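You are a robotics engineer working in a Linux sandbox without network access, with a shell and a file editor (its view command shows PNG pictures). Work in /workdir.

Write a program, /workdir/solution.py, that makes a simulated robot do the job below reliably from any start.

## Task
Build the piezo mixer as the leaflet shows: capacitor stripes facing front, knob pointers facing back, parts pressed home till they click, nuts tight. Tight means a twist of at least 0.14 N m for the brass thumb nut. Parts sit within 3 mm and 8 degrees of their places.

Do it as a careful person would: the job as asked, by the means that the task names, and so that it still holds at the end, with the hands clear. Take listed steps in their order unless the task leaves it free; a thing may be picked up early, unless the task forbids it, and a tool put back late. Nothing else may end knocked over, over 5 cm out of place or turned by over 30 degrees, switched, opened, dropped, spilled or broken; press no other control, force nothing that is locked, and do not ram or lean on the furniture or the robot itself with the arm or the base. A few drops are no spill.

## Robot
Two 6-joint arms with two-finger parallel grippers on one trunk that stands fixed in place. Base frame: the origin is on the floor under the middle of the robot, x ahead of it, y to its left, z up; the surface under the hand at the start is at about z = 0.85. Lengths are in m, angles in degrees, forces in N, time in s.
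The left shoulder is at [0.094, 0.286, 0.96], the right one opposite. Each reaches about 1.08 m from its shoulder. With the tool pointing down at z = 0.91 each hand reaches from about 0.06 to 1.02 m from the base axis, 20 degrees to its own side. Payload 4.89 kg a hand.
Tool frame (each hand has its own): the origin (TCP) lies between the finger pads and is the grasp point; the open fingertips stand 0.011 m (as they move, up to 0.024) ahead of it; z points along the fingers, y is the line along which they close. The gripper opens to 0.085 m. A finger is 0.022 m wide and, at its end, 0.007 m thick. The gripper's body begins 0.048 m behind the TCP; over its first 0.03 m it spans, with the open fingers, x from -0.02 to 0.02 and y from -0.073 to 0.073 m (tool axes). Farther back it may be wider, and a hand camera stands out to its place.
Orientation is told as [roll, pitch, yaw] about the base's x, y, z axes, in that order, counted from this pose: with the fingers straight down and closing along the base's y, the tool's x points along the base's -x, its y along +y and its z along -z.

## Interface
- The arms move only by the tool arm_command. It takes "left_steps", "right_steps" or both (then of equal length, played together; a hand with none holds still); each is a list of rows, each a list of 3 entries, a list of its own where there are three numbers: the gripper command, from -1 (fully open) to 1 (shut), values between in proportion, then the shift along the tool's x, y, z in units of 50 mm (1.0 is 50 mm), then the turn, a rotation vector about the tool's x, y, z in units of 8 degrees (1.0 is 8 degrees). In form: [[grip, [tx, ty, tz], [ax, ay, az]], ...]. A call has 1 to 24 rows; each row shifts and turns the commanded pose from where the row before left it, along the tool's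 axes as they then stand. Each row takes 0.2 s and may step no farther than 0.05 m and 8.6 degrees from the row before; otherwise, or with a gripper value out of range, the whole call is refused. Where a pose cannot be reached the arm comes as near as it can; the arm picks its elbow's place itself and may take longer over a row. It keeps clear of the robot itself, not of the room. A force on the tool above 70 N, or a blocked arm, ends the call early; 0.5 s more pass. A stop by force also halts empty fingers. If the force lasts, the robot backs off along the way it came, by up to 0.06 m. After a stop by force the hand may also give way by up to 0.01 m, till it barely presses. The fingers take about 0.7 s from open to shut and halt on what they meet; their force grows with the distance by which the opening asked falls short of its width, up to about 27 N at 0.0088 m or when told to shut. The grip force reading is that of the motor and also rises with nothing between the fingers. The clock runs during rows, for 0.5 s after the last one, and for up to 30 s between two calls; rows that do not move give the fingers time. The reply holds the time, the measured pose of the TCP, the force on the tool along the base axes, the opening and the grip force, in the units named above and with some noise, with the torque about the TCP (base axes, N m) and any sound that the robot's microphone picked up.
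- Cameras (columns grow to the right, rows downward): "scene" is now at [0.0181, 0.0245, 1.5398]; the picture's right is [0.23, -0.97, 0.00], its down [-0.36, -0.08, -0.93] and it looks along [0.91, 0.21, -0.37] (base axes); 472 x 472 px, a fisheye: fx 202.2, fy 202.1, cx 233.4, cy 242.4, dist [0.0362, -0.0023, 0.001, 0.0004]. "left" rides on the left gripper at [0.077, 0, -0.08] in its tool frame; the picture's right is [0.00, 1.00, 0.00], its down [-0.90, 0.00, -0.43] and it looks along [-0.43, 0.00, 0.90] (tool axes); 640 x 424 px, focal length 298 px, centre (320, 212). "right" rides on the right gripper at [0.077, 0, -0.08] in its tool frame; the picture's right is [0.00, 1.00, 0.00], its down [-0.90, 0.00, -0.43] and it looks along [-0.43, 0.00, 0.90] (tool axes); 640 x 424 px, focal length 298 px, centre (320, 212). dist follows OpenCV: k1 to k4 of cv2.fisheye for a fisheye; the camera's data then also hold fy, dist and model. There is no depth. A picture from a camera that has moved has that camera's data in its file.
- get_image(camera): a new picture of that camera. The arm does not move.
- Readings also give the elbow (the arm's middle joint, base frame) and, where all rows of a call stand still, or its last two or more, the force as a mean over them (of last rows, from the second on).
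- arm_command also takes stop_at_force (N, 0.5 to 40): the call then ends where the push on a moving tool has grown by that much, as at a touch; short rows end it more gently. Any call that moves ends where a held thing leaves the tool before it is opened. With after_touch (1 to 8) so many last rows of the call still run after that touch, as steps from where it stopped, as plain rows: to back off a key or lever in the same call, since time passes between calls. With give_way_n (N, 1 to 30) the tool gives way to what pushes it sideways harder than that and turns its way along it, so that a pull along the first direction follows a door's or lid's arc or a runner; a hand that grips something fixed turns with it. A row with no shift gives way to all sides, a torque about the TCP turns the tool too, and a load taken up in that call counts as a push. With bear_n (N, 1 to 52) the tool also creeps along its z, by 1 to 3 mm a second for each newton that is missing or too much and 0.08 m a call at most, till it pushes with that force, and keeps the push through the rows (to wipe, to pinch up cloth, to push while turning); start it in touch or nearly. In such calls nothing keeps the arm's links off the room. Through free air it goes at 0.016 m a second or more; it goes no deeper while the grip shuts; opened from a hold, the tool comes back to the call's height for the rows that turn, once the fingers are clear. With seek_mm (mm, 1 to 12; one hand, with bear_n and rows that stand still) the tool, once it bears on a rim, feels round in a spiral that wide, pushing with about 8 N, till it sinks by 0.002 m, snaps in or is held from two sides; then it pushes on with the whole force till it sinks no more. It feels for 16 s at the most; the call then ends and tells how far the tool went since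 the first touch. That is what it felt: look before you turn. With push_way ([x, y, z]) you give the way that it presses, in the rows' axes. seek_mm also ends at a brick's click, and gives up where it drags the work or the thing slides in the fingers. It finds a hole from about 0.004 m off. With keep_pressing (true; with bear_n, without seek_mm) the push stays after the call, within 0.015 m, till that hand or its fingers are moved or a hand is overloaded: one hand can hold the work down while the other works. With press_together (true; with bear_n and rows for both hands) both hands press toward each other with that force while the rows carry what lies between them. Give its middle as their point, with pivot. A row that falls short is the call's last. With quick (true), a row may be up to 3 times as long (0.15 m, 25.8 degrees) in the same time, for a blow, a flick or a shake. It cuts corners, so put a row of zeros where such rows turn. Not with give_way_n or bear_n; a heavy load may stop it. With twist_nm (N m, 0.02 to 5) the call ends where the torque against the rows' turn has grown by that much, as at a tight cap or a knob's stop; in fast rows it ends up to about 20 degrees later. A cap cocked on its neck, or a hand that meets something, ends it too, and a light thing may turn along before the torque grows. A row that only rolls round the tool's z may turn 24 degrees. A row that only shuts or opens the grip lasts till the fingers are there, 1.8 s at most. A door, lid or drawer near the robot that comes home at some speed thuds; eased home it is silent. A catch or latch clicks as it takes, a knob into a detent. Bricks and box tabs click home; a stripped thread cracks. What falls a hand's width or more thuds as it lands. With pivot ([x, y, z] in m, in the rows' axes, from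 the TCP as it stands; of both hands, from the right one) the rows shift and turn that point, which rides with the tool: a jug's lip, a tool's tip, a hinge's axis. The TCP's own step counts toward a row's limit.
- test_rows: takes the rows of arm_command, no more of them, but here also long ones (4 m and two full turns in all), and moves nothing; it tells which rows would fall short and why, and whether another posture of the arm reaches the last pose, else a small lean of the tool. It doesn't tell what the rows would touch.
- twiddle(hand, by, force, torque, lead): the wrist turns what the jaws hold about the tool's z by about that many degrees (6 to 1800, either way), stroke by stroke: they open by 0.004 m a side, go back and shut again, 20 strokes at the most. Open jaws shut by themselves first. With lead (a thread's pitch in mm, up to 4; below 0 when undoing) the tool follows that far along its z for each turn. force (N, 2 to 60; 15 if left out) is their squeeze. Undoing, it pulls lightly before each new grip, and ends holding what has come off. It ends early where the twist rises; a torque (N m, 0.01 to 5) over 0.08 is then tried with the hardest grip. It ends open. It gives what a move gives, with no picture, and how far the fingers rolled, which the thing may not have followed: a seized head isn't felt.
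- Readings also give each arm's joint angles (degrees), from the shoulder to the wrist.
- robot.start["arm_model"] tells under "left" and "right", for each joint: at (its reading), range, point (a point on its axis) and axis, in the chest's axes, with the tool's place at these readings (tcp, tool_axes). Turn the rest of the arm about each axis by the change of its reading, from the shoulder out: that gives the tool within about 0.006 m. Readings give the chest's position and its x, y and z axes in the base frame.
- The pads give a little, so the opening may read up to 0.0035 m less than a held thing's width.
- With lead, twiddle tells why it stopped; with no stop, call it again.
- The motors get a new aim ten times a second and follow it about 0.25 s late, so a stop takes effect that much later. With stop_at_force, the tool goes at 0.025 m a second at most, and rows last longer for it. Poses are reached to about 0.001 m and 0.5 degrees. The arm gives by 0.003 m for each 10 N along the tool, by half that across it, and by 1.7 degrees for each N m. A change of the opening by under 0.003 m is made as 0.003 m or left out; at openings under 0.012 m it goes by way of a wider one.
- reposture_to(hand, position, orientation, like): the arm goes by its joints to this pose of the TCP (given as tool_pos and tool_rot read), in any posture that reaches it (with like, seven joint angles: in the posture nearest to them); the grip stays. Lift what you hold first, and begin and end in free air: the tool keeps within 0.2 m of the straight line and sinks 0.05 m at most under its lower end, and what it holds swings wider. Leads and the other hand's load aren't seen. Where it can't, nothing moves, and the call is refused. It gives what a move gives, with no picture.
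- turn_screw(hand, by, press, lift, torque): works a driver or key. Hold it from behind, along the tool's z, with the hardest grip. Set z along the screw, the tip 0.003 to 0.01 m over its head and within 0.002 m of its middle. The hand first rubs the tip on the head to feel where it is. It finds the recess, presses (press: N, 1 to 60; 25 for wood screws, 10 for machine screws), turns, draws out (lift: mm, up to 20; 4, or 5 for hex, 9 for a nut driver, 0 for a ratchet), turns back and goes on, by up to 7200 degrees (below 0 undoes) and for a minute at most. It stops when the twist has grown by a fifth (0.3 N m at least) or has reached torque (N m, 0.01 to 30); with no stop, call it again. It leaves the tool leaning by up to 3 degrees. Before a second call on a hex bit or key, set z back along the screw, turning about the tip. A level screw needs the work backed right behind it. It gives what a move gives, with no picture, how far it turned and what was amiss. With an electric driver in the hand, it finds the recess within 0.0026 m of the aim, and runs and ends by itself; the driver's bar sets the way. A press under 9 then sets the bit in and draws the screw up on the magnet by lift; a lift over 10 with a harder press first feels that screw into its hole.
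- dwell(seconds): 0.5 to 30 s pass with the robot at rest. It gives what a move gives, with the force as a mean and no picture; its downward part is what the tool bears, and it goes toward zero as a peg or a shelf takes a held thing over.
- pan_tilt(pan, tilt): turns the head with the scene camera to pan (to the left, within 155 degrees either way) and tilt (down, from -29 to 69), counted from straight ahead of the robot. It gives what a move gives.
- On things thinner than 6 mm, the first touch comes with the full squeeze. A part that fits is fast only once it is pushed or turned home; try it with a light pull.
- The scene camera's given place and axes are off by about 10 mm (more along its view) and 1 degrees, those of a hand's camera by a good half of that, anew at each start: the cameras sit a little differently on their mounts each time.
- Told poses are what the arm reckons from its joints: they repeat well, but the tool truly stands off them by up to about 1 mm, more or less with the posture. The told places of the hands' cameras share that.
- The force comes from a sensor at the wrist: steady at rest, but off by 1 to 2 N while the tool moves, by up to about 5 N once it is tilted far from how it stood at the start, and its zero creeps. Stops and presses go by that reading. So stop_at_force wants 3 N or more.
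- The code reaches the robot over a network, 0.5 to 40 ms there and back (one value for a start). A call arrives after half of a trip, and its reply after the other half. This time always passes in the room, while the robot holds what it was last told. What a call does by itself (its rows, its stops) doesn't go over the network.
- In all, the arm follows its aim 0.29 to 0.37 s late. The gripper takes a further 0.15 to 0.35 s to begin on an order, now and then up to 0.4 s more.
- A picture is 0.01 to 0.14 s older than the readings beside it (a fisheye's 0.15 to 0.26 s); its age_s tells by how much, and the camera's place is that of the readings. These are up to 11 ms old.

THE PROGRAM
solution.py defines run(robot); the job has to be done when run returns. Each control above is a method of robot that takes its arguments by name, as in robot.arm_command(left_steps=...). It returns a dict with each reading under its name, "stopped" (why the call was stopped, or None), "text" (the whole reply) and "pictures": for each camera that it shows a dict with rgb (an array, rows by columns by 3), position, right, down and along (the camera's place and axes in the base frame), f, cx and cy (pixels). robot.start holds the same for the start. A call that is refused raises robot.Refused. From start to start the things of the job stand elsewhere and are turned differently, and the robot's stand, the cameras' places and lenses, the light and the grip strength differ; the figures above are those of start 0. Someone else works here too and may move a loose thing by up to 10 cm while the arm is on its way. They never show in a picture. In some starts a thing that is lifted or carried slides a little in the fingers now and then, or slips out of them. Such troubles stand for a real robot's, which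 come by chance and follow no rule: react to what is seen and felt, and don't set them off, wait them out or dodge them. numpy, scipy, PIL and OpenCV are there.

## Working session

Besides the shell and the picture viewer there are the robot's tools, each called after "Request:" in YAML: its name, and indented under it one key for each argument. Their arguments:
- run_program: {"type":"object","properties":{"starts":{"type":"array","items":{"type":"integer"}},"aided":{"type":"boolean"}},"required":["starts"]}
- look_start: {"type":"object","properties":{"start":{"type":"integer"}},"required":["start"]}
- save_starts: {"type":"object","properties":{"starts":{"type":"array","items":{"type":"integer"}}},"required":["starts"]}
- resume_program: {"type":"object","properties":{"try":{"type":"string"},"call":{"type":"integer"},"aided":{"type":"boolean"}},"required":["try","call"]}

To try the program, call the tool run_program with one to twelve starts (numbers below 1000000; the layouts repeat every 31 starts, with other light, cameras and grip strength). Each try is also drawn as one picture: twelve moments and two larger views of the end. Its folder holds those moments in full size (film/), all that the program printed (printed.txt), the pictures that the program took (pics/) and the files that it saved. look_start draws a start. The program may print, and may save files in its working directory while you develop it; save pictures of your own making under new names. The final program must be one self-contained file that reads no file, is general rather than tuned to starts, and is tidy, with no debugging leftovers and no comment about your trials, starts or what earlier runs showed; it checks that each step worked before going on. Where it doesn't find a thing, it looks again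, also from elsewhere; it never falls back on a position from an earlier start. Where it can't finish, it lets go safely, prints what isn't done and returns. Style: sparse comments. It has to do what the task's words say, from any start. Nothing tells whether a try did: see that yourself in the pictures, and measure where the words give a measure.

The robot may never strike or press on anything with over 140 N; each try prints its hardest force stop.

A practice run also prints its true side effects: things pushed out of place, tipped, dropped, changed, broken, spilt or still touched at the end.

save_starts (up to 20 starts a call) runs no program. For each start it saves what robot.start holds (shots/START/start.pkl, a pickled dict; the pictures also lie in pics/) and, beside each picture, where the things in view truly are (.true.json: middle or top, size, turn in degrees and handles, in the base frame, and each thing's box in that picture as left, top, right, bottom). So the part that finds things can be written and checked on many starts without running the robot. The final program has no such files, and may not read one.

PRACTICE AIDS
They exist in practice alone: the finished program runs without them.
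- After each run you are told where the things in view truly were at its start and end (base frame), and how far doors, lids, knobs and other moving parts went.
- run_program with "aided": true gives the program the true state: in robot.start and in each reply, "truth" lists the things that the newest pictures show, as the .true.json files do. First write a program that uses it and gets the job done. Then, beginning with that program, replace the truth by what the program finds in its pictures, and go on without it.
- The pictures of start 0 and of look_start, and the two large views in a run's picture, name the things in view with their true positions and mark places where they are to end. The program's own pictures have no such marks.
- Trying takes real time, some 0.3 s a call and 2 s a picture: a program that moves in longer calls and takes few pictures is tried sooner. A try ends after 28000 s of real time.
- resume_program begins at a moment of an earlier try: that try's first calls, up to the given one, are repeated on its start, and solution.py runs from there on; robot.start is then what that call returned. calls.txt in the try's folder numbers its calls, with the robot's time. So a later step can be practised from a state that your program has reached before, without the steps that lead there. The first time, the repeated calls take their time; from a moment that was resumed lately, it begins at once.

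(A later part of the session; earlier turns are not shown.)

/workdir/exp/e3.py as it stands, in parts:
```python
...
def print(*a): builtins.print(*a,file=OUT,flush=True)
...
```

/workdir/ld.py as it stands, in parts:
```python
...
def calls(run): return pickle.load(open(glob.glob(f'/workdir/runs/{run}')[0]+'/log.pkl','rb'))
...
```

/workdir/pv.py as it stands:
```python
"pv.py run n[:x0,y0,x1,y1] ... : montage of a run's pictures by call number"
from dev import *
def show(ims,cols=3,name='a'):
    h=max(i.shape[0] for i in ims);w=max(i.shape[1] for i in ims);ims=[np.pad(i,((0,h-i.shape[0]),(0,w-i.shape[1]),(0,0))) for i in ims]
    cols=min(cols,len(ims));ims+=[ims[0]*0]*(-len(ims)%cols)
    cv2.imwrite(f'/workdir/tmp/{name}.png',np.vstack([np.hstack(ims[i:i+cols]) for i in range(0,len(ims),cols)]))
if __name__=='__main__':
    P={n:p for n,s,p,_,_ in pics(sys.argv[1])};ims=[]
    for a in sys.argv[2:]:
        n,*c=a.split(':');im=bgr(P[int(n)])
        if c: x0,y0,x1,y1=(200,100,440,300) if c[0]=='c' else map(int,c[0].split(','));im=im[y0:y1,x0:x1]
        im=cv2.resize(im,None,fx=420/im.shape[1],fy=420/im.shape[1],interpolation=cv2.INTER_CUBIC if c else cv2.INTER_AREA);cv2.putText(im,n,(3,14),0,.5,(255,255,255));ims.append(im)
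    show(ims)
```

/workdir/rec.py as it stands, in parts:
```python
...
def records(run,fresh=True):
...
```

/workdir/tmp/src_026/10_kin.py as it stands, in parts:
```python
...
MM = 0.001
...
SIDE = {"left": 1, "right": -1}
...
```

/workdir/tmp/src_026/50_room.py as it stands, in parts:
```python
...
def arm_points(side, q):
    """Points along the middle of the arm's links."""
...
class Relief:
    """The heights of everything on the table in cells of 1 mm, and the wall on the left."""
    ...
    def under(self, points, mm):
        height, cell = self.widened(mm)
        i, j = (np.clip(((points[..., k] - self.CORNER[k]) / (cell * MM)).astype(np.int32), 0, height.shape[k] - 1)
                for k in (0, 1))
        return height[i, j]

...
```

View /workdir/tmp/a.png

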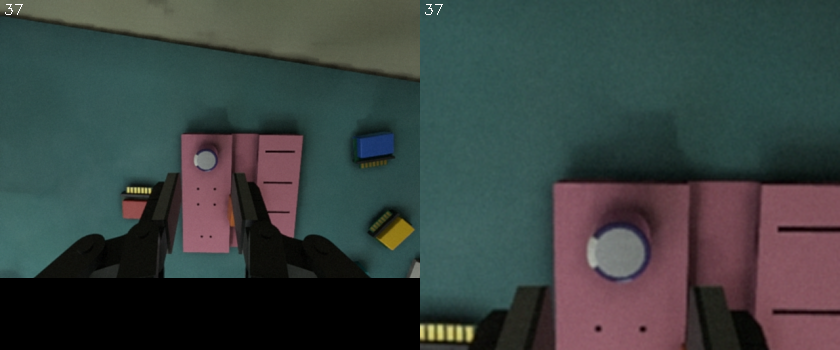

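```bash
cd /workdir; export OMP_NUM_THREADS=1 PYTHONPATH=/workdir:$PYTHONPATH; grep -B4 -A1 "leant" runs/025_start15/out.txt | cut -c1-150; cat > tmp/wl.py <<'E'
"closest approach of the arm model to the wall and furniture in logged runs"
from rec import *
for run in sys.argv[1:]:
  for d in sorted(glob.glob(f'runs/{run}')):
    if not glob.glob(d+'/recs.pkl'): continue
    R=records(d[5:]);b=R[-1][2];C=calls(d[5:]);rel=Relief(b.furniture,b.wall)
    rows=[]
    for n,(name,k,r) in enumerate(C):
        for s in SIDE:
            if f'{s}_joint angles' in r and name!='get_image':
                q=np.array(r[f'{s}_joint angles'])[[0,1,3,4,5,6]];P=arm_points(s,q)
                rows.append((round((b.wall-P[...,1].max())/MM),round((P[...,2]-rel.under(P,48)).min()/MM),n,s,'leant' in r['text'] and s=='left',int(P[0,:,1].argmax())))
    print(d[5:],f'wall {b.wall:.3f}','wall',[(r[0],r[2],r[5]) for r in sorted(rows)[:3]],'furn',[(r[1],r[2]) for r in sorted(rows,key=lambda r:r[1])[:2]],'LEANT',[r for r in rows if r[4]])
E
python tmp/wl.py '026_*' '025_start15' '022_*' | cut -c1-220
```

```text
#261 t562.3 r3.2  {'left_steps': 13} p[0.7197, 0.4665, 0.9712] F[0.5, 0.7, 1.0] w31.7 g0.2
#262 pic left r1.0
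  track capacitor [-0.1 -1.3  0.  -0.   0.  -4. ] f0.68 l0.32 1639 E[ 0.6 -0.6 -0.1] tilt 0/0 yaw -0.6
  guess capacitor [-1.2 -2.   4.2 -7.7  2.8  1.8] 0.74 0.90 E[-0.3 -1.4  4. ] tilt 8/0 yaw 1.3
#263 t565.1 r2.7  {'left_steps': 2, 'stop_at_force': 8} p[0.7217, 0.4621, 0.9357] F[0.3, 0.6, 1.2] w31.2 g0.1 the left forearm leant on something, up 
#264 pic left r0.9
  track capacitor [ 0.2  0.3 -1.1  0.5 -0.9 -1. ] f0.59 l0.25 2647 E[-0.2 -1.2  2.9] tilt 7/0 yaw 0.2
  guess capacitor [ 0.8  1.7 -3.   7.2 -1.9 -0.6] 0.64 0.70 E[ 0.3 -0.5 -0. ] tilt 0/0 yaw -0.4
#265 t567.6 r2.2  {'left_steps': 2, 'stop_at_force': 8} p[0.719, 0.4672, 0.9] F[1.0, 0.0, 0.8] w31.7 g0.1 the left forearm leant on something, up to 4
#266 t568.8 r1.1  {'left_steps': 3, 'stop_at_force': 6} p[0.7195, 0.4644, 0.8935] F[0.9, 0.6, 1.3] w31.2 g0.0
026_start11 wall 0.595 wall [(52, 38, 15), (53, 41, 15), (54, 39, 15)] furn [(110, 0), (110, 0)] LEANT [(52, 110, 38, 'left', True, 15)]
026_start13 wall 0.645 wall [(64, 78, 15), (64, 79, 15), (64, 80, 15)] furn [(79, 363), (79, 364)] LEANT []
026_start15 wall 0.595 wall [(64, 38, 15), (65, 43, 15), (65, 44, 15)] furn [(95, 189), (96, 188)] LEANT []
026_start17 wall 0.595 wall [(53, 62, 15), (53, 63, 15), (54, 60, 15)] furn [(78, 110), (78, 111)] LEANT []
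026_start18 wall 0.595 wall [(54, 79, 15), (55, 81, 15), (55, 83, 15)] furn [(110, 0), (110, 0)] LEANT []
026_start22 wall 0.595 wall [(55, 139, 15), (55, 144, 15), (55, 145, 15)] furn [(110, 0), (110, 0)] LEANT []
026_start23 wall 0.690 wall [(82, 16, 15), (83, 18, 15), (84, 14, 15)] furn [(97, 142), (97, 143)] LEANT []
026_start26 wall 0.645 wall [(56, 0, 15), (56, 1, 15), (56, 3, 15)] furn [(110, 0), (110, 0)] LEANT []
026_start28 wall 0.595 wall [(56, 316, 15), (58, 318, 15), (58, 320, 15)] furn [(110, 0), (110, 0)] LEANT []
026_start29 wall 0.595 wall [(59, 54, 15), (59, 57, 15), (59, 58, 15)] furn [(101, 84), (101, 85)] LEANT []
026_start6 wall 0.595 wall [(56, 81, 15), (56, 86, 15), (56, 87, 15)] furn [(110, 0), (110, 0)] LEANT []
026_start9 wall 0.600 wall [(56, 124, 15), (58, 129, 15), (58, 130, 15)] furn [(110, 0), (110, 0)] LEANT []
025_start15 wall 0.595 wall [(41, 263, 15), (64, 265, 15), (65, 261, 15)] furn [(110, 0), (110, 0)] LEANT [(41, 110, 263, 'left', True, 15), (64, 110, 265, 'left', True, 15)]
022_start63 wall 0.740 wall [(55, 107, 15), (56, 99, 15), (56, 101, 15)] furn [(90, 257), (90, 258)] LEANT []
022_start66 wall 0.690 wall [(55, 305, 15), (55, 306, 15), (55, 307, 15)] furn [(110, 0), (110, 0)] LEANT []
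022_start70 wall 0.690 wall [(57, 165, 15), (57, 168, 15), (57, 169, 15)] furn [(110, 0), (110, 0)] LEANT []
022_start72 wall 0.590 wall [(58, 121, 15), (58, 122, 15), (58, 123, 15)] furn [(110, 0), (110, 0)] LEANT []
022_start74 wall 0.595 wall [(56, 21, 15), (57, 14, 15), (58, 16, 15)] furn [(110, 0), (110, 0)] LEANT []
022_start76 wall 0.595 wall [(59, 124, 15), (59, 125, 15), (59, 127, 15)] furn [(110, 0), (110, 0)] LEANT []
022_start79 wall 0.590 wall [(55, 136, 15), (55, 138, 15), (55, 140, 15)] furn [(110, 0), (110, 0)] LEANT []
022_start85 wall 0.695 wall [(62, 141, 15), (62, 143, 15), (62, 144, 15)] furn [(82, 585), (82, 586)] LEANT []
022_start89 wall 0.595 wall [(56, 251, 15), (56, 253, 15), (57, 198, 15)] furn [(110, 0), (110, 0)] LEANT []
022_start90 wall 0.595 wall [(54, 299, 15), (54, 300, 15), (54, 302, 15)] furn [(110, 0), (110, 0)] LEANT []
```

```bash
cd /workdir && wc -l src/* && cat src/50_room.py && cat src/45_bench.py
```

```text
   125 src/10_kin.py
    78 src/15_colour.py
   153 src/20_shape.py
   123 src/25_parts.py
   224 src/30_fit.py
   307 src/40_find.py
   234 src/45_bench.py
    96 src/50_room.py
   169 src/55_grasp.py
   118 src/60_arm.py
    60 src/65_kinds.py
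    90 src/70_route.py
   496 src/80_job.py
  2273 total


@functools.cache
def hand_points(opening_mm, shut_mm):
    """Points on the fingertips and on the rest of the hand, in the tool frame."""
    solids = finger_solids(opening_mm * MM, shut_mm * MM)
    tips, rest = Shape(solids[:4], 3, 4), Shape(solids[4:] + body_solids(), 8, 9)
    return [np.float32(np.concatenate([s.points, s.edges[:, :3], *s.corners])) for s in (tips, rest)]


def arm_points(side, q):
    """Points along the middle of the arm's links."""
    tool, corner = chain(side, q)
    top, elbow, fore, fore_end, knee, wrist = np.moveaxis(corner, 1, 0)
    z, inward = tool[:, :3, 2], unit(knee - fore_end)
    links = ((top, elbow, 5), (fore - 0.035 * inward, fore_end, 10),
             (fore_end - 0.02 * inward, knee + 0.03 * inward, 5),
             (knee, wrist + 0.3 * (wrist - knee), 4), (wrist - 0.03 * z, wrist + 0.11 * z, 4))
    return np.concatenate([np.linspace(a, b, count, axis=1) for a, b, count in links], 1)


class Relief:
    """The heights of everything on the table in cells of 1 mm, and the wall on the left."""

    CORNER, CELLS = np.array([0.1, -0.6]), (1280, 1440)

    def __init__(self, placed, wall):
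        self.wall = wall
        height = np.full(self.CELLS, TABLE, np.float32)
        for corners in sorted((apply(T, c) for shape, T in placed for c in shape.corners), key=lambda c: c[:, 2].max()):
            outline = np.rint(hull((corners[:, :2] - self.CORNER)[:, ::-1] / MM - 0.5)).astype(np.int32)
            cv2.fillConvexPoly(height, outline, max(TABLE, corners[:, 2].max()))
        self.maps = {0: (height, 1)}

    def widened(self, mm):
        if mm not in self.maps:
            cell = 1 if mm < 6 else 2 if mm < 20 else 8
            coarse = cv2.dilate(self.maps[0][0], np.ones((cell, cell), np.uint8), anchor=(0, 0))[::cell, ::cell]
            self.maps[mm] = cv2.dilate(coarse, disc(round(mm / cell))), cell
        return self.maps[mm]

    def under(self, points, mm):
        height, cell = self.widened(mm)
        i, j = (np.clip(((points[..., k] - self.CORNER[k]) / (cell * MM)).astype(np.int32), 0, height.shape[k] - 1)
                for k in (0, 1))
        return height[i, j]

    def above(self, poses, points, mm):
        """For each pose: how far the points stay above all that lies within mm to their side."""
        poses = np.float32(poses).reshape(-1, 4, 4)
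        world = points @ poses[:, :3, :3].transpose(0, 2, 1) + poses[:, None, :3, 3]
        clear = (world[..., 2] - self.under(world, mm)).min(1)
        return np.where(world[..., 1].max(1) < self.wall - 5 * MM, clear, -1)

    def arm_clear(self, side, q):
        points = arm_points(side, q)
        return ((points[..., 2] - 0.055 > self.under(points, 48)) & (points[..., 1] < self.wall - 0.055)).all(1)

    def room_for(self, tools, opening, shut, margin=2):
        """0 where the hand doesn't fit at a tool pose, 1 where it just fits, 2 where it has room to spare."""
        tips, rest = hand_points(round(opening / MM), round(shut / MM))
        fits = self.above(tools, tips, margin) > (margin - 1.5) * MM
        fits &= self.above(tools, rest, 3 * margin) > 1.5 * margin * MM
        room = fits.astype(int)
        if fits.any():
            room[fits] += (self.above(tools[fits], tips, 5) > 0.5 * MM) & (self.above(tools[fits], rest, 12) > 7 * MM)
        return room

    def headroom(self, tools, opening, load=None):
        """How far hand and load stay above what they might brush on their way."""
        fifth = opening / MM / 5
        points = np.concatenate(hand_points(5 * math.ceil(fifth - 0.1), 5 * math.floor(fifth)))[::2]
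        return self.above(tools, points if load is None else np.r_[points, np.float32(load)], 12)

    def transit(self, side, start, goal, opening, load=None):
        """Tool poses from one set of joint angles to another, lifted over what lies between."""
        t = np.linspace(0, 1, 61)[:, None]
        ease, bump = np.clip(1.3 * t - 0.15, 0, 1), np.clip(np.minimum(t, 1 - t) / 0.2, 0, 1)
        needed = np.minimum(15 * MM, self.headroom(chain(side, [start, goal])[0], opening, load).min() - 3 * MM)
        for lift, swing in ((0, 0), (3, 0), (6, 0), (6, 8), (10, 0), (15, 0), (15, 12), (25, 0), (25, 20)):
            q = start + (ease if lift else t) * (goal - start) + bump * (swing * SIDE[side], -lift, 0, -lift, 0, 0)
            tools = chain(side, q)[0]
            if ((q > np.minimum(JOINT_LOW, np.minimum(start, goal)) - 4).all() and self.arm_clear(side, q[4:-4]).all()
                    and self.headroom(tools[2:-2], opening, load).min() > needed):
                return thinned(tools)
        return None


def thinned(tools):
    """Few poses that follow the same way, each within one row of the last."""
    kept = [tools[0]]
    for tool, following in zip(tools[1:], tools[2:]):
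        distance, angle = gap_between(kept[-1], following)
        if distance > 0.045 or angle > 8.2:
            kept += line(kept[-1], tool, 0.046, 8.3)
    return kept[1:] + line(kept[-1], tools[-1], 0.046, 8.3)


GRID = np.array([[(x, y, TABLE) for y in np.arange(-0.5, 1, 0.005)] for x in np.arange(0.1, 1.35, 0.005)])


class Thing:
    def __init__(self, name, form):
        self.name, self.form = name, form
        self.pose, self.level, self.last_seen, self.inspected, self.home = None, True, None, False, None
        self.misses = np.zeros((0, 3))  # closing directions of pinches that failed to lift it

    @property
    def middle(self):
        return apply(self.pose, self.form.middle)

    @property
    def askew(self):
        """Whether a small thing lies otherwise than is usual for it, or has come to lie on top of something."""
        usual = self.level and abs(self.pose[2, :3] @ self.form.rests[0][2]) > 0.9 and self.pose[2, 2] > -0.9
        on_top = self.last_seen is not None and self.form.gap(self.pose, None)[0] > 2 * MM
        return not self.form.large and (on_top or not usual)

    def claim(self, fit, T):
        """Among things that look alike, the one last seen at a pose has the best claim to it."""
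        middle = self.form.middle
        return fit + 0.01 * (self.last_seen is not None and np.linalg.norm(apply(T - self.last_seen, middle)) < 0.01)

    def lose(self):
        if self.pose is not None:
            self.pose, self.last_seen, self.inspected = None, self.pose, False


def table_map(views, paint):
    """The cells of the table's plane that show a paint in some view."""
    cells = np.zeros(GRID.shape[:2], np.uint8)
    for view in views:
        mask = np.uint8((LIKELIHOOD[PAINT[paint]] > LIKELIHOOD.min(0) + 1.5).take(view.code))
        cells |= cv2.remap(mask, np.float32(view.project(GRID)), None, cv2.INTER_NEAREST)
    return cv2.morphologyEx(cells, cv2.MORPH_OPEN, disc(2))


def mat_edges(views):
    """The x of the mat's front and back and the y of its right and left, as far as the views show it."""
    count, label, stats, _ = cv2.connectedComponentsWithStats(table_map(views, "mat"))
    if count < 2:
        raise Trouble("the mat isn't in sight")
    mat = label == 1 + stats[1:, 4].argmax()
    return (*GRID[mat.sum(1) > 10, 0, 0][[0, -1]], *GRID[0, mat.sum(0) > 10, 1][[0, -1]])


class Bench:
    """What is known of the table and the things on it."""

    def __init__(self, things):
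        self.things, self.furniture, self.backdrop = things, [], []

    def measure(self, views):
        """Finds the mat, the walls at its left and back, the leaflet on it and the clutter to its right."""
        self.front, back, self.right, self.wall = mat_edges(views)
        x, y = GRID[..., 0], GRID[..., 1]
        paper = table_map(views, "paper") > table_map(views, "mat")
        paper &= (x > self.front + 0.2) & (y > self.right) & (y < self.wall)
        paper = cv2.morphologyEx(np.uint8(paper), cv2.MORPH_OPEN, np.ones((1, 69), np.uint8)) > 0
        rows = np.flatnonzero(paper.any(1))
        self.foot = x[rows[0], 0] - 0.005 if len(rows) else back - 0.2
        left = y[0, paper[rows[:4]].any(0)].max() if len(rows) else self.wall
        foot, left, back, right, front = np.array([self.foot, left, back, self.right, self.front]) / MM
        solids = [box(foot + 100 + 5 * i, left - 210, 200 - 10 * i, 440, 17 * i, 17 * i + 17, "paper")
                  for i in range(16)]
        solids += [box(back + 200, 0, 400, 2000, 0, 1000, "paper"),
                   box(foot + 180, right - 300, 400, 600, 0, 320, "paper"),
                   box(front + 500, right - 335, 1000, 600, 0, 45, "paper")]
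        self.furniture = [(Shape(solids, 2000, 2000), pose(TABLE * EZ))]
        self.backdrop = [(Shape([box(700, 204, 1400, 400, 0, 600, "white")], 2000, 2000), pose((0, self.wall, TABLE)))]

    def placed(self, *without):
        return self.furniture + [(t.form.shape, t.pose) for t in self.things if t.pose is not None and t not in without]

    def on_mat(self, point):
        return self.front < point[0] < self.foot + 0.15 and self.right < point[1] < self.wall

    def lookouts(self):
        """Nine points spread over the mat."""
        return [np.array([x, y, TABLE]) for x in np.linspace(self.front + 0.12, self.foot - 0.08, 3)
                for y in np.linspace(self.wall - 0.13, self.right + 0.13, 3)]

    def ground_at(self, point, form):
        """The relief of the large things if a part at a point may rest on one of them."""
        large = [(t.form.shape, t.pose) for t in self.things if t.form.large and t.pose is not None]
        near = [(shape, T) for shape, T in large if shape.depth(apply(inv(T), point)) < form.radius]
        return Relief(near, self.wall) if near and (form.stand or not form.large) else None

    def show(self, views, *without):
        for view in views:
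            view.expect(self.backdrop + self.placed(*without))

    def find(self, views):
        """Looks for all things whose place isn't known, the large ones first."""
        lost = [t for t in self.things if t.pose is None]
        for group in [[t] for t in lost if t.form.large] + [[t for t in lost if not t.form.large]]:
            if not group:
                continue
            self.show(views)
            sites = self.sites(views, dict.fromkeys(t.form for t in group))
            worth = [[t.claim(*site[t.form][:2]) if t.form in site else 0 for site in sites] for t in group]
            for row, column in zip(*linear_sum_assignment(worth, maximize=True)):
                if worth[row][column] > 0.3:
                    self.place(group[row], views, *sites[column][group[row].form][1:])
                    dbg("found", group[row].name, group[row].middle / MM, group[row].pose[2, :3] * 10, group[row].level, round(worth[row][column], 2), ERR(group[row]))

    def place(self, thing, views, T, level):
        """Settles the pose of a thing that was found; a nut looks alike from both sides, so it keeps its last sense."""
        form, play = thing.form, thing.form.play(2, 3, level)
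        turns = (0, 180) if thing.name in ("rack", "panel") else (0,)
        fits = [refit(views, form, T @ pose(R=rot(EZ, turn)), play, any_spin=True) for turn in turns]
        T = max(fits, key=lambda fit: quality(views, form, *fit))[0]
        if form.spin and abs(T[2, 2]) < 0.9:
            T = right_way_round(views, form, T, play)
        sense = EZ if thing.last_seen is None else thing.last_seen[:3, 2] + 0.2 * EZ
        if thing.name == "nut" and T[:3, 2] @ sense < 0:
            T = T @ NUT_OVER
        thing.pose, thing.level = T, level

    def sites(self, views, forms):
        """For each place where one of some forms may lie: how well each of them fits there, and how it would lie."""
        candidates = []
        for form in forms:
            for point in [p for p in sightings(views, form) if self.on_mat(p)][:2 if form.large else 8]:
                showing = [v for v in views if v.inside(v.project(point), -20 - 800 * form.radius)]
                ground = self.ground_at(point, form)
                T, found, level = pose_near(showing, form, point, ground)
                like, area = likeness(showing, form, T)
                like += 3.5 * min(found - 0.5, 0 if ground is None else 0.2)
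                free = not any(overlap(form, T, t.form, t.pose) for t in self.things if t.pose is not None)
                for twin in (t.middle for t in self.things if t.form is form and t.pose is not None):
                    free &= not any(form.shape.hides(apply(inv(T), [twin]), apply(inv(T), v.camera[:3, 3]))[0]
                                    for v in showing)
                if like > 0.3 and area > 120 and free and self.on_mat(apply(T, form.middle)):
                    candidates.append((like * area, like, form, T, level))
        leaders, sites = [], []
        for odds, like, form, T, level in sorted(candidates, key=lambda c: -c[0]):
            same = [i for i, (_, other, at) in enumerate(leaders)
                    if overlap(form, T, other, at) or overlap(other, at, form, T)]
            if not same:
                same = [len(sites)]
                leaders.append((odds, form, T))
                sites.append({})
            sites[same[0]].setdefault(form, (like * odds / leaders[same[0]][0], T, level))
        return sites

    def review(self, view, *without):
        """Looks anew for things that a view should show and doesn't, and for those that are missing."""
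        for thing in [t for t in self.things if t.pose is not None and t not in without]:
            distance = np.linalg.norm(thing.middle - view.camera[:3, 3])
            if distance < 0.4 and view.inside(view.project(thing.middle), 20):
                self.show([view], thing)
                like, area = likeness([view], thing.form, thing.pose)
                if like < -0.2 and area > 0.5 * thing.form.area * (view.f / distance) ** 2:
                    dbg("DOUBT", thing.name, round(like, 2), int(area), ERR(thing))
                    self.track(thing, [view], 3, 8)
        self.find([view])

    def track(self, thing, views, mm, degrees):
        """Refines the pose of a thing on the table from close views; false if they show that it isn't there."""
        form, upright = thing.form, thing.pose[2, 2] > 0.7
        self.show(views, thing)
        turn_shows = not form.spin or thing.pose[2, 2] > -0.7
        play = form.play(mm, degrees, thing.level) * (1, 1, 1, 1, 1, turn_shows, upright)
        T, found = refit(views, form, thing.pose, play, any_spin=upright)
        if form.by_marks and not upright:
            T = form.by_marks(views, T)
        like, area = likeness(views, form, T)
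        dbg("  track", thing.name, DIFF(thing.pose, T), f"f{found:.2f} l{like:.2f}", int(area), ERR(thing, T))
        if area < (6000 if form.large else 300):
            return True
        if found < 0.3 or found + 0.2 * like < 0.5:
            thing.lose()
            return False
        thing.pose = T
        if (found + 0.2 * like < 0.75 or not thing.level) and thing.name not in ("chassis", "rack"):
            self.second_guess(thing, views, found + 0.2 * like)
        return True

    def second_guess(self, thing, views, fit):
        """Takes a wholly new pose for a thing if there is one that fits much better, or as well and rests level."""
        form, other = thing.form, copy.copy(thing)
        other.lose()
        T, _, level = pose_near(views, form, thing.middle, self.ground_at(thing.middle, form))
        self.place(other, views, T, level)
        T, found = refit(views, form, other.pose, form.play(1, 2, other.level))
        dbg("  guess", thing.name, DIFF(thing.pose, T), f"{fit:.2f} {quality(views, form, T, found):.2f}", ERR(thing, T))
        if quality(views, form, T, found) > fit + (-0.05 if other.level and not thing.level else 0.15):
            thing.pose, thing.level = T, other.level

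    def track_held(self, thing, view):
        """Refines the pose of a thing in the fingers, where it may have slid; false if none fits."""
        form, axes = thing.form, view.tool[:3, :3]
        self.show([view], thing)
        standing = abs(thing.pose[:3, 2] @ axes[:, 2]) > 0.7
        play = np.array([0.5, 0.3, 0.2, 0, 0.2, 0.3 * form.yaw, 2.5 * form.spin * standing])
        T, found = refit([view], form, thing.pose, play, axes)
        play = np.array([1.5, 0.3, 3, 0, min(7, 0.13 / form.radius), 0.3 * form.yaw, 5 * form.spin * standing])
        slid, found_slid = refit([view], form, thing.pose, play, axes)
        dbg("  held", thing.name, DIFF(thing.pose, T, axes), f"f{found:.2f} l{likeness([view], form, T)[0]:.2f}", ERR(thing, T))
        distance, angle = gap_between(T, slid)
        dbg("    alt", DIFF(thing.pose, slid, axes), f"{found_slid - found:.2f}")
        if found_slid > found + 0.14 and (distance > 1.2 * MM or angle > 4):
            T, found = slid, found_slid
            dbg("  SLID", thing.name, DIFF(thing.pose, T, axes), f"f{found:.2f} l{likeness([view], form, T)[0]:.2f}", ERR(thing, T))
        if likeness([view], form, T)[1] > 300 and quality([view], form, T, found) < 0.3:
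            return False
        thing.pose = T
        return True

    def relief(self, *without):
        return Relief(self.placed(*without), self.wall)

    def free_spots(self, relief):
        """Bare places on the mat, those that both hands reach best coming first."""
        points = GRID[::2, ::2].reshape(-1, 3)
        x, y = points[:, 0], points[:, 1]
        points = points[(x > self.front + 0.07) & (x < self.foot - 0.1)
                        & (y > self.right + 0.06) & (y < self.wall - 0.2)]
        points, spots = points[relief.under(points, 56) <= TABLE + MM], []
        for point in points[np.argsort(np.hypot(points[:, 0] - 0.42, points[:, 1] - 0.03))]:
            if len(spots) < 4 and all(np.linalg.norm(point - spot) > 0.07 for spot in spots):
                spots.append(point)
        return spots


def overlap(form, T, other, at):
    """Whether a good part of a thing would lie inside another."""
    core = 0.7 * form.body + 0.3 * form.middle
    return np.mean(other.shape.depth(apply(inv(at) @ T, core)) < -0.5 * MM) > 0.2
```

```bash
cd /workdir && cat src/80_job.py
```

```text
CRUISE = TABLE + 0.095
WRIST_SWEEP = 166


class Job:
    def __init__(self, robot):
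        self.robot, self.steps = robot, leaflet_steps()
        self.arms = self.left, self.right = Arm(robot, "left"), Arm(robot, "right")
        self.mixer = Thing("chassis", Form(chassis_solids(), "board", 9))
        parts = [Thing(kind.name, kind.form) for kind, _ in self.steps]
        self.bench = Bench([self.mixer, Thing("rack", Form(rack_solids(), "pink", 7)), *parts])
        self.kinds = {kind.form: kind for kind, _ in self.steps}
        self.target = self.entered = self.lookouts = None

    def survey(self):
        for arm in self.arms:
            arm.calibrate()
        views = [self.left.view(self.robot.start["pictures"]["left"])]
        wall = mat_edges(views)[3]
        for arm, y in ((self.right, wall - 0.63), (self.left, wall - 0.27)):
            for x, lean in ((0.36, 0), (0.72, 15), (0.58, 0)):
                arm.move(pose((x, y, TABLE + 0.28), rot(EY, -lean) @ DOWN), 0.045)
                views.append(arm.look())
            if arm is self.right:
                arm.move(self.parking(arm), 0.045)
        self.bench.measure(views)
        self.bench.find(views)
        self.lookouts = itertools.cycle(self.bench.lookouts())

    def parking(self, arm):
        if arm is self.right:
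            return pose((0.35, -0.38, TABLE + 0.23), DOWN)
        return pose((0.4, min(0.38, self.bench.wall - 0.22), TABLE + 0.5), DOWN)

    def use(self, arm):
        """Takes the other arm out of the way."""
        other = self.right if arm is self.left else self.left
        if gap_between(other.tool, self.parking(other))[0] > 0.02:
            self.travel(other, self.parking(other))

    def aloft(self, arm, tool):
        """The pose straight above a tool pose at which hand and load clear everything, as far as the arm reaches."""
        points = np.concatenate([*hand_points(20, 20), *([arm.load_points()] if arm.load else [])])
        lifts = np.linspace(0, max(0, CRUISE - apply(tool, points)[:, 2].min()), 12)
        tools = shifted(np.tile(tool, (12, 1, 1)), lifts[:, None] * EZ)
        return tools[max(1, np.cumprod(joints_for(arm.side, tools)[1]).sum()) - 1]

    def rise(self, arm, **options):
        top = self.aloft(arm, arm.tool)
        if gap_between(top, arm.tool)[0] > 5 * MM and not arm.move(top, **options):
            raise Trouble("the hand was held back")

    def travel(self, arm, goal):
        self.rise(arm)
        relief = self.bench.relief(*(a.load for a in self.arms))
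        way = relief.transit(arm.side, arm.joints, joints_for(arm.side, goal)[0][0], arm.opening, arm.load_points())
        if way is None and all(gap_between(end, self.parking(arm))[0] > 0.02 for end in (arm.tool, goal)):
            self.travel(arm, self.parking(arm))
            return self.travel(arm, goal)
        if way is None:
            raise Trouble("there is no free way for the arm")
        arrived = arm.follow(way)
        distance, angle = gap_between(arm.tool, goal)
        if not arrived or distance > 0.01 or angle > 3:
            raise Trouble("the arm didn't get to its goal")

    def view_of(self, point, distance, way=-EZ, unlike=None):
        """A picture of a point from about a distance, nearly along way, from another side than the view unlike."""
        turns = [rot(EZ, yaw) @ rot(EY, lean) @ DOWN for yaw in range(0, 360, 20) for lean in (35, 20, 5, -10, -25)]
        aims = {(0, -0.2, 1): 0, (0, -0.3, 1.4): 3, (-0.45, -0.3, 1.1): 4, (0.45, -0.3, 1.1): 4}
        tools = np.array([pose(point - turn @ apply(LENS, distance * np.array(aim)), turn)
                          for aim in aims for turn in turns])
        relief, sight = self.bench.relief(*(arm.load for arm in self.arms)), unit(point - (tools @ LENS)[:, :3, 3])
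        new = sight @ unit(point - unlike.camera[:3, 3]) < 0.75 if unlike else True
        options = []
        for arm in self.arms:
            q, cost = posture(arm.side, tools, 0)
            cost += np.abs(q - arm.joints).max(1) / 60 + (arm is self.right) - 10 * sight @ way
            cost += np.repeat(list(aims.values()), len(turns))
            usable = new & relief.arm_clear(arm.side, q) & (relief.headroom(tools, 0.085, arm.load_points()) > 0.025)
            options += [(c, arm, tool) for c, tool in zip(np.where(usable, cost, np.inf), tools)]
        cost, arm, tool = min(options, key=lambda option: option[0])
        if not np.isfinite(cost):
            return None
        self.use(arm)
        self.rise(arm)
        if not arm.load:
            arm.set_opening(0.085)
        self.travel(arm, tool)
        return arm.look()

    def search(self, thing):
        """Looks for a thing where it was last seen, then all over the mat, going on from where the last search ended."""
        near, view = [] if thing.last_seen is None else [np.r_[thing.last_seen[:2, 3], TABLE]] * 2, None
        for _ in range(len(near) + 9):
            if thing.pose is not None:
                break
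            point = near.pop() if near else next(self.lookouts)
            if view := self.view_of(point, 0.3, unlike=view) or self.view_of(point, 0.3):
                self.bench.review(view)
                self.bench.find([view])
        if thing.pose is None:
            raise Trouble(f"the {thing.name} can't be found")

    def inspect(self, thing):
        """Looks closely at a thing and its neighbours from two sides, at the ends of one that lies."""
        point, views = thing.middle, []
        for end in (1, -1):
            way = unit(end * thing.pose[:3, 2] * (1, 1, 0) - EZ)
            views += filter(None, [self.view_of(point, 0.17, way, views[0] if views else None)])
        near = {t: t.pose for t in self.bench.things
                if t.pose is not None and not t.form.large and np.linalg.norm(t.middle - point) < 0.06}
        if views:
            for other in near:
                other.lose()
            self.bench.find(views)
        for other, old in near.items():
            if other.pose is None and other is not thing:
                other.pose = old
            other.inspected = other.pose is not None

    def planner(self, thing, kind, seat):
        return Planner(self.arms, self.bench, kind, thing, [self.mixer.pose @ seat @ turn for turn in kind.turns])

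    def plan(self, kind, seat):
        """A part of a kind, its next carries, and whether they end in the seat."""
        bench = self.bench
        things = [t for t in bench.things if t.form is kind.form and t.pose is not None]
        in_the_way = [t for t in things if self.mixer.form.shape.depth(apply(inv(self.mixer.pose), t.middle)) < 0.02]
        things = in_the_way or things
        planners = {thing: self.planner(thing, kind, seat) for thing in things}
        for thing in things:
            if len(thing.misses) > 1 and not thing.form.large and (carry := planners[thing].fetch()):
                return thing, [carry], False
        thing, route = min(((t, planners[t].finish(t.pose)) for t in things), key=lambda option: price(option[1]))
        for limit in (3.5, price(route) - 1) if price(route) > 4.5 else ():
            for other in things:
                if carry := planners[other].stop_over(limit):
                    return other, [carry], False
        if route:
            return thing, route, True
        neighbours = [t for t in bench.things if t.pose is not None and not t.form.large and t not in things
                      and any(np.linalg.norm(t.middle - thing.middle) < 0.06 for thing in things)]
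        for other in things + neighbours:
            if carry := self.planner(other, self.kinds[other.form], seat).fetch():
                return other, [carry], False
        self.target = things[0] if things else None
        raise Trouble(f"there is no way to take the {kind.name}")

    def pick(self, thing, carry):
        """Takes a thing from the table; false if it doesn't lie as planned."""
        arm, planned, opening = carry.arm, thing.pose, carry.width + 2 * carry.gap
        self.use(arm)
        self.rise(arm)
        arm.set_opening(opening)
        self.travel(arm, self.aloft(arm, planned @ carry.grasp))
        for back, mm, degrees in ((0.035, 3, 8), (0.01, 1.5, 3)):
            view = arm.look()
            self.bench.review(view, thing)
            if not self.bench.track(thing, [view], mm, degrees):
                self.bench.find([view])
                return False
            tool = thing.pose @ carry.grasp
            distance, angle = gap_between(tool, planned @ carry.grasp)
            room = carry.gap < FINGER_GAP or self.bench.relief(thing).room_for(tool[None], opening, carry.width, 1)[0]
            if distance > 0.01 or angle > 12 or not room:
                return False
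            if not arm.move(shifted(tool, back * way_in(tool)), stop_at_force=8):
                thing.misses = np.r_[thing.misses, [tool[:3, 1]]]
                raise Trouble("the hand met something on its way down")
        thing.misses = np.r_[thing.misses, [tool[:3, 1]]]
        if not arm.move(tool, 3 * MM, stop_at_force=6) and gap_between(arm.tool, tool)[0] > 2.5 * MM:
            raise Trouble(f"the fingers didn't get round the {thing.name}")
        arm.grasp(thing, carry)
        thing.home = thing.pose
        if not carry.loose:
            self.track_load(arm)
        self.rise(arm)
        thing.misses = thing.misses[:0]
        return True

    def track_load(self, arm):
        view = arm.look()
        if not self.bench.track_held(arm.load, view):
            raise Trouble(f"the {arm.load.name} sits askew in the fingers")
        arm.held = inv(arm.tool) @ arm.load.pose
        return view

    def put_down(self, arm, end, loose):
        """Lowers the load till it touches the table, lets go and sees how it lies."""
        thing = arm.load
        self.travel(arm, self.aloft(arm, end @ inv(arm.held)))
        if not loose:
            self.track_load(arm)
        tool = end @ inv(arm.held)
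        if arm.move(shifted(tool, 0.012 * EZ), stop_at_force=6):
            arm.move(shifted(tool, -0.012 * EZ), 2 * MM, stop_at_force=4)
        arm.release(FINGER_GAP)
        arm.follow([], rest=5)
        self.rise(arm)
        thing.lose()
        self.bench.find([arm.look()])
        self.search(thing)

    def hand_over(self, kind, seat, give, take):
        """Passes the load to the other hand; gives that hand's carry."""
        giver, taker, thing = give.arm, take.arm, give.arm.load
        self.travel(giver, give.end @ inv(giver.held))
        self.track_load(giver)
        taker.set_opening(take.width + 0.014)
        self.travel(taker, thing.pose @ take.grasp @ pose(-0.06 * EZ))
        planner, views = self.planner(thing, kind, seat), []
        for back in (0.06, 0.025):
            views.append(taker.look())
            for view in views:
                view.hands[1:] = [(finger_shape(round(giver.opening / MM)), thing.pose @ inv(giver.held))]
            self.bench.show(views, thing)
            play = np.array([2.5, 2.5, 0.5, 0.5, 0.5, 0.5, 4 * thing.form.spin]) / len(views)
            T, found = refit(views, thing.form, thing.pose, play, views[-1].camera[:3, :3], any_spin=True)
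            dbg("  offered", DIFF(thing.pose, T), f"f{found:.2f} l{likeness(views, thing.form, T)[0]:.2f}", ERR(thing, T))
            grasp = inv(T) @ shifted(giver.tool, T[:3, 3] - apply(giver.tool, giver.held[:3, 3]))
            take = planner.take_over(taker, T, grasp, give.width)
            if not take or found < 0.48:
                raise Trouble(f"the {thing.name} can't be taken over as it is held")
            thing.pose, giver.held = T, inv(grasp)
            for distance in (back, back - 0.025):
                if not taker.move(T @ take.grasp @ pose(-distance * EZ), stop_at_force=6):
                    raise Trouble(f"the second hand didn't get round the {thing.name}")
        taker.grasp(thing, take)
        giver.release(7 * MM)
        giver.move(giver.tool @ pose(-0.06 * EZ), stop_at_force=8)
        thing.pose = taker.tool @ taker.held
        self.track_load(taker)
        self.use(taker)
        return take

    def line_up(self, arm, kind, seat):
        """Brings the load to just above its seat, steering by the pictures; false if the mixer isn't there."""
        thing = arm.load
        aside = pose(-0.035 * EX * thing.form.large)
        self.travel(arm, self.aloft(arm, self.mixer.pose @ seat @ inv(arm.held) @ aside))
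        for height, play in ((2 * MM, 3),) if thing.form.large else ((7 * MM, 3), (2 * MM, 1)):
            view = self.track_load(arm)
            if not self.bench.track(self.mixer, [view], play, play / 2):
                self.bench.find([view])
                return False
            seen, _ = refit([view], self.mixer.form, self.mixer.pose, np.array([0.7, 0.7, 1, 0.3, 0.3, 0.3, 0]))
            tool = pose((seen @ seat)[:3, 3], (self.mixer.pose @ seat)[:3, :3]) @ inv(arm.held)
            above = shifted(tool, (kind.rim + height) * EZ)
            if not joints_for(arm.side, [tool, above])[1].all():
                raise Trouble(f"the seat of the {thing.name} is out of reach")
            if gap_between(above, shifted(arm.tool, (above[2, 3] - arm.tool[2, 3]) * EZ))[0] > 3 * MM:
                arm.move(shifted(above, (arm.tool[2, 3] - above[2, 3]) * EZ), stop_at_force=6)
            if not arm.move(above, stop_at_force=6) and arm.tool[2, 3] > above[2, 3] + 0.012:
                raise Trouble(f"the {thing.name} met something above its seat")
        if not arm.stopped:
            arm.settle(above)
        return True

    def offset(self, thing, seat):
        """How far a part is beside and above its seat, and by how many degrees it leans."""
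        T = inv(self.mixer.pose @ seat) @ thing.pose
        return np.linalg.norm(T[:2, 3]), T[2, 3], math.degrees(math.acos(np.clip(T[2, 2], -1, 1)))

    def insert(self, arm, kind, seat):
        for attempt, twist in enumerate((0, 0, 5, -5)):
            self.search(self.mixer)
            turned = seat @ pose(R=rot(EZ, twist * (kind.name == "capacitor")))
            if self.line_up(arm, kind, turned) and self.push(arm, kind, seat, attempt):
                return
        raise Trouble(f"the {kind.name} didn't find its seat")

    def push(self, arm, kind, seat, attempt):
        """Presses a lined-up part in, feeling for the hole if it stops on the rim; false if it didn't go in."""
        thing, arm.clicked = arm.load, False
        force = min(kind.force, (0.82 + 0.06 * attempt) * arm.squeeze)
        arm.move(shifted(arm.tool, -(kind.rim + 4 * MM) * EZ), 2 * MM, stop_at_force=5)
        dbg("  touched", DIFF(self.mixer.pose @ seat, thing.pose), ERR(thing))
        if kind.name == "panel":
            for _ in range(2):
                if self.offset(thing, seat)[1] > 2.5 * MM:
                    arm.press(force, seek_mm=3)
            return self.offset(thing, seat)[1] < 2.5 * MM
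        if self.offset(thing, seat)[1] > kind.rim - 2 * MM or attempt:
            arm.seek(12 if kind.name == "capacitor" else force, 2 + attempt, undo_drift=kind.name != "nut")
        if not arm.clicked:
            arm.press(force, rest=10)
        dbg("  pressed", arm.clicked, DIFF(self.mixer.pose @ seat, thing.pose), ERR(thing))
        if kind.name == "nut":
            return self.start_thread(arm, seat)
        if arm.clicked:
            return True
        seen = self.bench.track_held(thing, arm.look())
        beside, above, lean = self.offset(thing, seat)
        return seen and beside < 3 * MM and lean < 8 and above < kind.rim - 2.5 * MM or arm.tug()

    def start_thread(self, arm, seat):
        """Turns a nut onto its stud as far as the wrist goes; true if it has caught."""
        if self.offset(arm.load, seat)[1] < 2.8 * MM:
            arm.held = arm.held @ NUT_OVER
            raise Trouble("the nut slides over the thread, so it is upside down")
        arm.press(4, rest=2)
        arm.swivel(arm.load.pose[:3, 3], -WRIST_SWEEP - SIDE[arm.side] * arm.joints[5], 8, bear_n=4, twist_nm=0.1)
        return arm.tug()

    def tighten(self, arm, thing, seat):
        """Runs a nut down in long strokes, then twists it tight."""
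        grip = np.r_[thing.pose[:2, 3], (self.mixer.pose @ seat)[2, 3] + 4.1 * MM + finger_reach(arm.width)]
        for _ in range(12):
            if not arm.move(pose(grip, rot(EZ, rotvec(arm.tool[:3, :3] @ DOWN)[2]) @ DOWN), stop_at_force=12):
                raise Trouble("the fingers didn't get round the nut")
            arm.roll(-WRIST_SWEEP + SIDE[arm.side] * arm.joints[5])
            arm.jaws(0)
            if abs(arm.opening - arm.width) > 3 * MM:
                raise Trouble("the fingers didn't close on the nut as expected")
            free = arm.roll(2 * WRIST_SWEEP, twist_nm=0.1)
            dbg("  stroke", free, arm.joints[5], ERR(thing, self.mixer.pose @ seat))
            if not free:
                arm.read(self.robot.twiddle(hand=arm.side, by=90, torque=0.2))
                arm.set_opening(arm.opening)
                if "torque" in arm.stopped:
                    arm.clicked = True
                    return
            arm.release()
        raise Trouble("the nut didn't come tight")

    def tap(self, arm, thing, seat):
        """Pushes a part home with the shut fingertips; false if it stays up."""
        turn, top = arm.tool[:3, :3], apply(self.mixer.pose @ seat, thing.form.shape.outer[:, 2].max() * EZ)
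        corner = np.array([-6 * MM * np.clip(20 * turn[2, 0], -1, 1), 0, finger_reach(0) - 5 * MM])
        tool = pose(top + 5 * MM * EZ - turn @ corner, turn)
        arm.jaws(0)
        for force in (36, 40):
            arm.move(shifted(tool, 0.012 * EZ), stop_at_force=6)
            arm.move(shifted(tool, -0.012 * EZ), 1.5 * MM, stop_at_force=force)
            dbg("  tapped", arm.clicked, (arm.tool[2, 3] - tool[2, 3]) / MM)
            arm.clicked |= abs(arm.tool[2, 3] - tool[2, 3]) < 1.2 * MM
            if arm.clicked:
                break
        return arm.clicked

    def aim(self, arm, thing, seat, tool):
        """Grips a seated knob again and turns its pointer to the back."""
        turn = rotvec((self.mixer.pose @ seat @ inv(thing.pose))[:3, :3])[2]
        arm.set_opening(arm.width + 2 * RELEASE_GAP)
        if arm.move(shifted(tool, 0.02 * EZ), stop_at_force=8) and arm.move(tool, 3 * MM, stop_at_force=6):
            arm.jaws(0)
            arm.swivel(thing.pose[:3, 3], turn, 2, twist_nm=0.25)
            arm.release()

    def sits(self, arm, thing, seat):
        """Lifts the hand off a part and sees how it sits in its seat; false if it isn't there."""
        form = thing.form
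        if self.aloft(arm, arm.tool)[2, 3] > arm.tool[2, 3] + 0.02:
            arm.move(shifted(arm.tool, 0.025 * EZ), stop_at_force=8)
        arm.set_opening(0.085)
        self.rise(arm)
        view = arm.look()
        thing.pose, thing.level = self.mixer.pose @ seat, True
        if not form.large and not self.bench.track(self.mixer, [view], 3, 1.5):
            self.search(self.mixer)
        self.bench.show([view], thing)
        play = np.array([1, 1, 2, 0, 0, 0.5 * form.yaw, 5 * form.spin])
        thing.pose, found = refit([view], form, self.mixer.pose @ seat, play, any_spin=True)
        dbg("  seated", thing.name, DIFF(self.mixer.pose @ seat, thing.pose), f"f{found:.2f} l{likeness([view], form, thing.pose)[0]:.2f}", ERR(thing))
        _, above, lean = self.offset(thing, seat)
        return quality([view], form, thing.pose, found) > 0.35 and above < self.kinds[form].rim - 1.5 * MM and lean < 20

    def secure(self, kind, again):
        """Drives home and checks the part that was let go in its seat, which from then on is part of the mixer."""
        arm, thing, seat, tool = self.entered
        if again:
            self.use(arm)
            self.travel(arm, self.aloft(arm, tool))
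        there = not again and (arm.clicked or kind.name in ("nut", "panel")) or self.sits(arm, thing, seat)
        if there and kind.name == "nut":
            arm.set_opening(arm.width + 2 * RELEASE_GAP)
            self.tighten(arm, thing, seat)
        elif there and kind.name != "panel" and (again or not arm.clicked):
            there = self.tap(arm, thing, seat)
        if not (there and self.sits(arm, thing, seat) or arm.clicked):
            self.entered = None
            thing.lose()
            raise Trouble(f"the {thing.name} isn't in its seat")
        if self.offset(thing, seat)[1] > 2.5 * MM and not again:
            raise Trouble(f"the {thing.name} stands too high")
        for _ in range(3 * kind.name.endswith("knob")):
            if gap_between(self.mixer.pose @ seat, thing.pose)[1] > 3.5:
                self.aim(arm, thing, seat, tool)
                self.sits(arm, thing, seat)
        self.entered = None
        self.bench.things.remove(thing)
        solids = self.mixer.form.shape.solids + [solid.moved(seat) for solid in thing.form.shape.solids]
        self.mixer.form = Form(solids, "grey" if any(s.paint == "grey" for s in solids) else "board", 9)

    def advance(self, kind, seat):
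        """Takes a part one leg of its way; true once it has been let go in its seat."""
        bench, parts = self.bench, [t for t in self.bench.things if t.form is kind.form]
        self.search(self.mixer)
        for thing in parts:
            if thing.last_seen is not None or all(t.pose is None for t in parts):
                self.search(thing)
        for thing in parts:
            if thing.pose is not None and not thing.form.large and not thing.inspected and any(
                    t.pose is not None and t.askew and np.linalg.norm(t.middle - thing.middle) < 0.05
                    for t in bench.things):
                self.inspect(thing)
        if all(t.pose is None for t in parts):
            return False
        thing, route, final = self.plan(kind, seat)
        self.target, arm = thing, route[-1].arm
        dbg("plan", thing.name, final, [(c.arm.side, round(c.cost, 1), np.r_[c.grasp[:3, 3] / MM, c.grasp[:3, 2] * 10]) for c in route])
        if not self.pick(thing, route[0]):
            return False
        if not final:
            self.put_down(arm, route[0].end, route[0].loose)
            return False
        carry = self.hand_over(kind, seat, *route) if len(route) == 2 else route[0]
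        seat = min((seat @ turn for turn in kind.turns), key=lambda s: self.seat_cost(arm, kind, s, carry.end))
        self.insert(arm, kind, seat)
        arm.release()
        self.entered = arm, thing, seat, arm.tool
        return True

    def seat_cost(self, arm, kind, seat, planned):
        if kind.name != "nut":
            return gap_between(self.mixer.pose @ seat, planned)[1]
        q, fine = joints_for(arm.side, self.mixer.pose @ seat @ inv(arm.held))
        return -SIDE[arm.side] * q[0, 5] if fine[0] and abs(q[0, 5]) < WRIST_SWEEP else np.inf

    def recover(self):
        """Lets go safely of whatever a hand holds, and takes both hands up."""
        for arm in self.arms:
            if arm.dropped:
                arm.load.lose()
                arm.load = None
        for arm in sorted(self.arms, key=lambda arm: arm.load is not None):
            thing = arm.load
            if not thing:
                if arm.grip > 0.99 and arm.opening > 5 * MM:
                    arm.jaws(arm.opening + 2 * RELEASE_GAP)
                arm.move(arm.tool @ pose(-0.02 * EZ), stop_at_force=10)
                self.rise(arm, stop_at_force=15)
                continue
            self.use(arm)
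            self.rise(arm, stop_at_force=12)
            spot = self.bench.free_spots(self.bench.relief(thing))[0]
            end = thing.form.rested(shifted(thing.pose, spot - thing.middle)[None])[0]
            self.put_down(arm, thing.home if thing.form.large else end, True)
        thing = self.target
        if not self.entered and thing in self.bench.things and thing.pose is not None and not thing.form.large:
            self.inspect(thing)

    def let_go(self):
        """Sets down whatever a hand still holds, right where it is, and lifts both hands clear."""
        for arm in self.arms:
            if arm.load:
                arm.load = None
                arm.move(shifted(arm.tool, (TABLE - arm.tool[2, 3]) * EZ), 5 * MM, stop_at_force=4)
            if arm.grip > 0.99:
                arm.jaws(arm.opening + 2 * FINGER_GAP)
            arm.move(self.aloft(arm, arm.tool), stop_at_force=15)

    def fit(self, kind, seat):
        troubles = []
        for _ in range(28):
            try:
                if troubles and troubles[-1]:
                    self.recover()
                again = bool(self.entered)
                if again or self.advance(kind, seat):
                    return self.secure(kind, again)
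                troubles.append(None)
            except (Trouble, self.robot.Refused) as trouble:
                dbg("TROUBLE", trouble)
                troubles.append(trouble)
                if sum(map(bool, troubles)) > 8:
                    raise Trouble(trouble) from trouble
        raise Trouble(f"the {kind.name} didn't get into its seat")


def run(robot):
    job, done = Job(robot), 0
    try:
        job.survey()
        for kind, seat in job.steps:
            dbg("=====", kind.name, CHECKPOINT(job, done))
            job.fit(kind, seat)
            done += 1
        for arm in job.arms:
            job.use(arm)
    except (Trouble, robot.Refused) as trouble:
        print(f"Stopped: {trouble}. Not done:", ", ".join(kind.name for kind, _ in job.steps[done:]))
        job.let_go()
```

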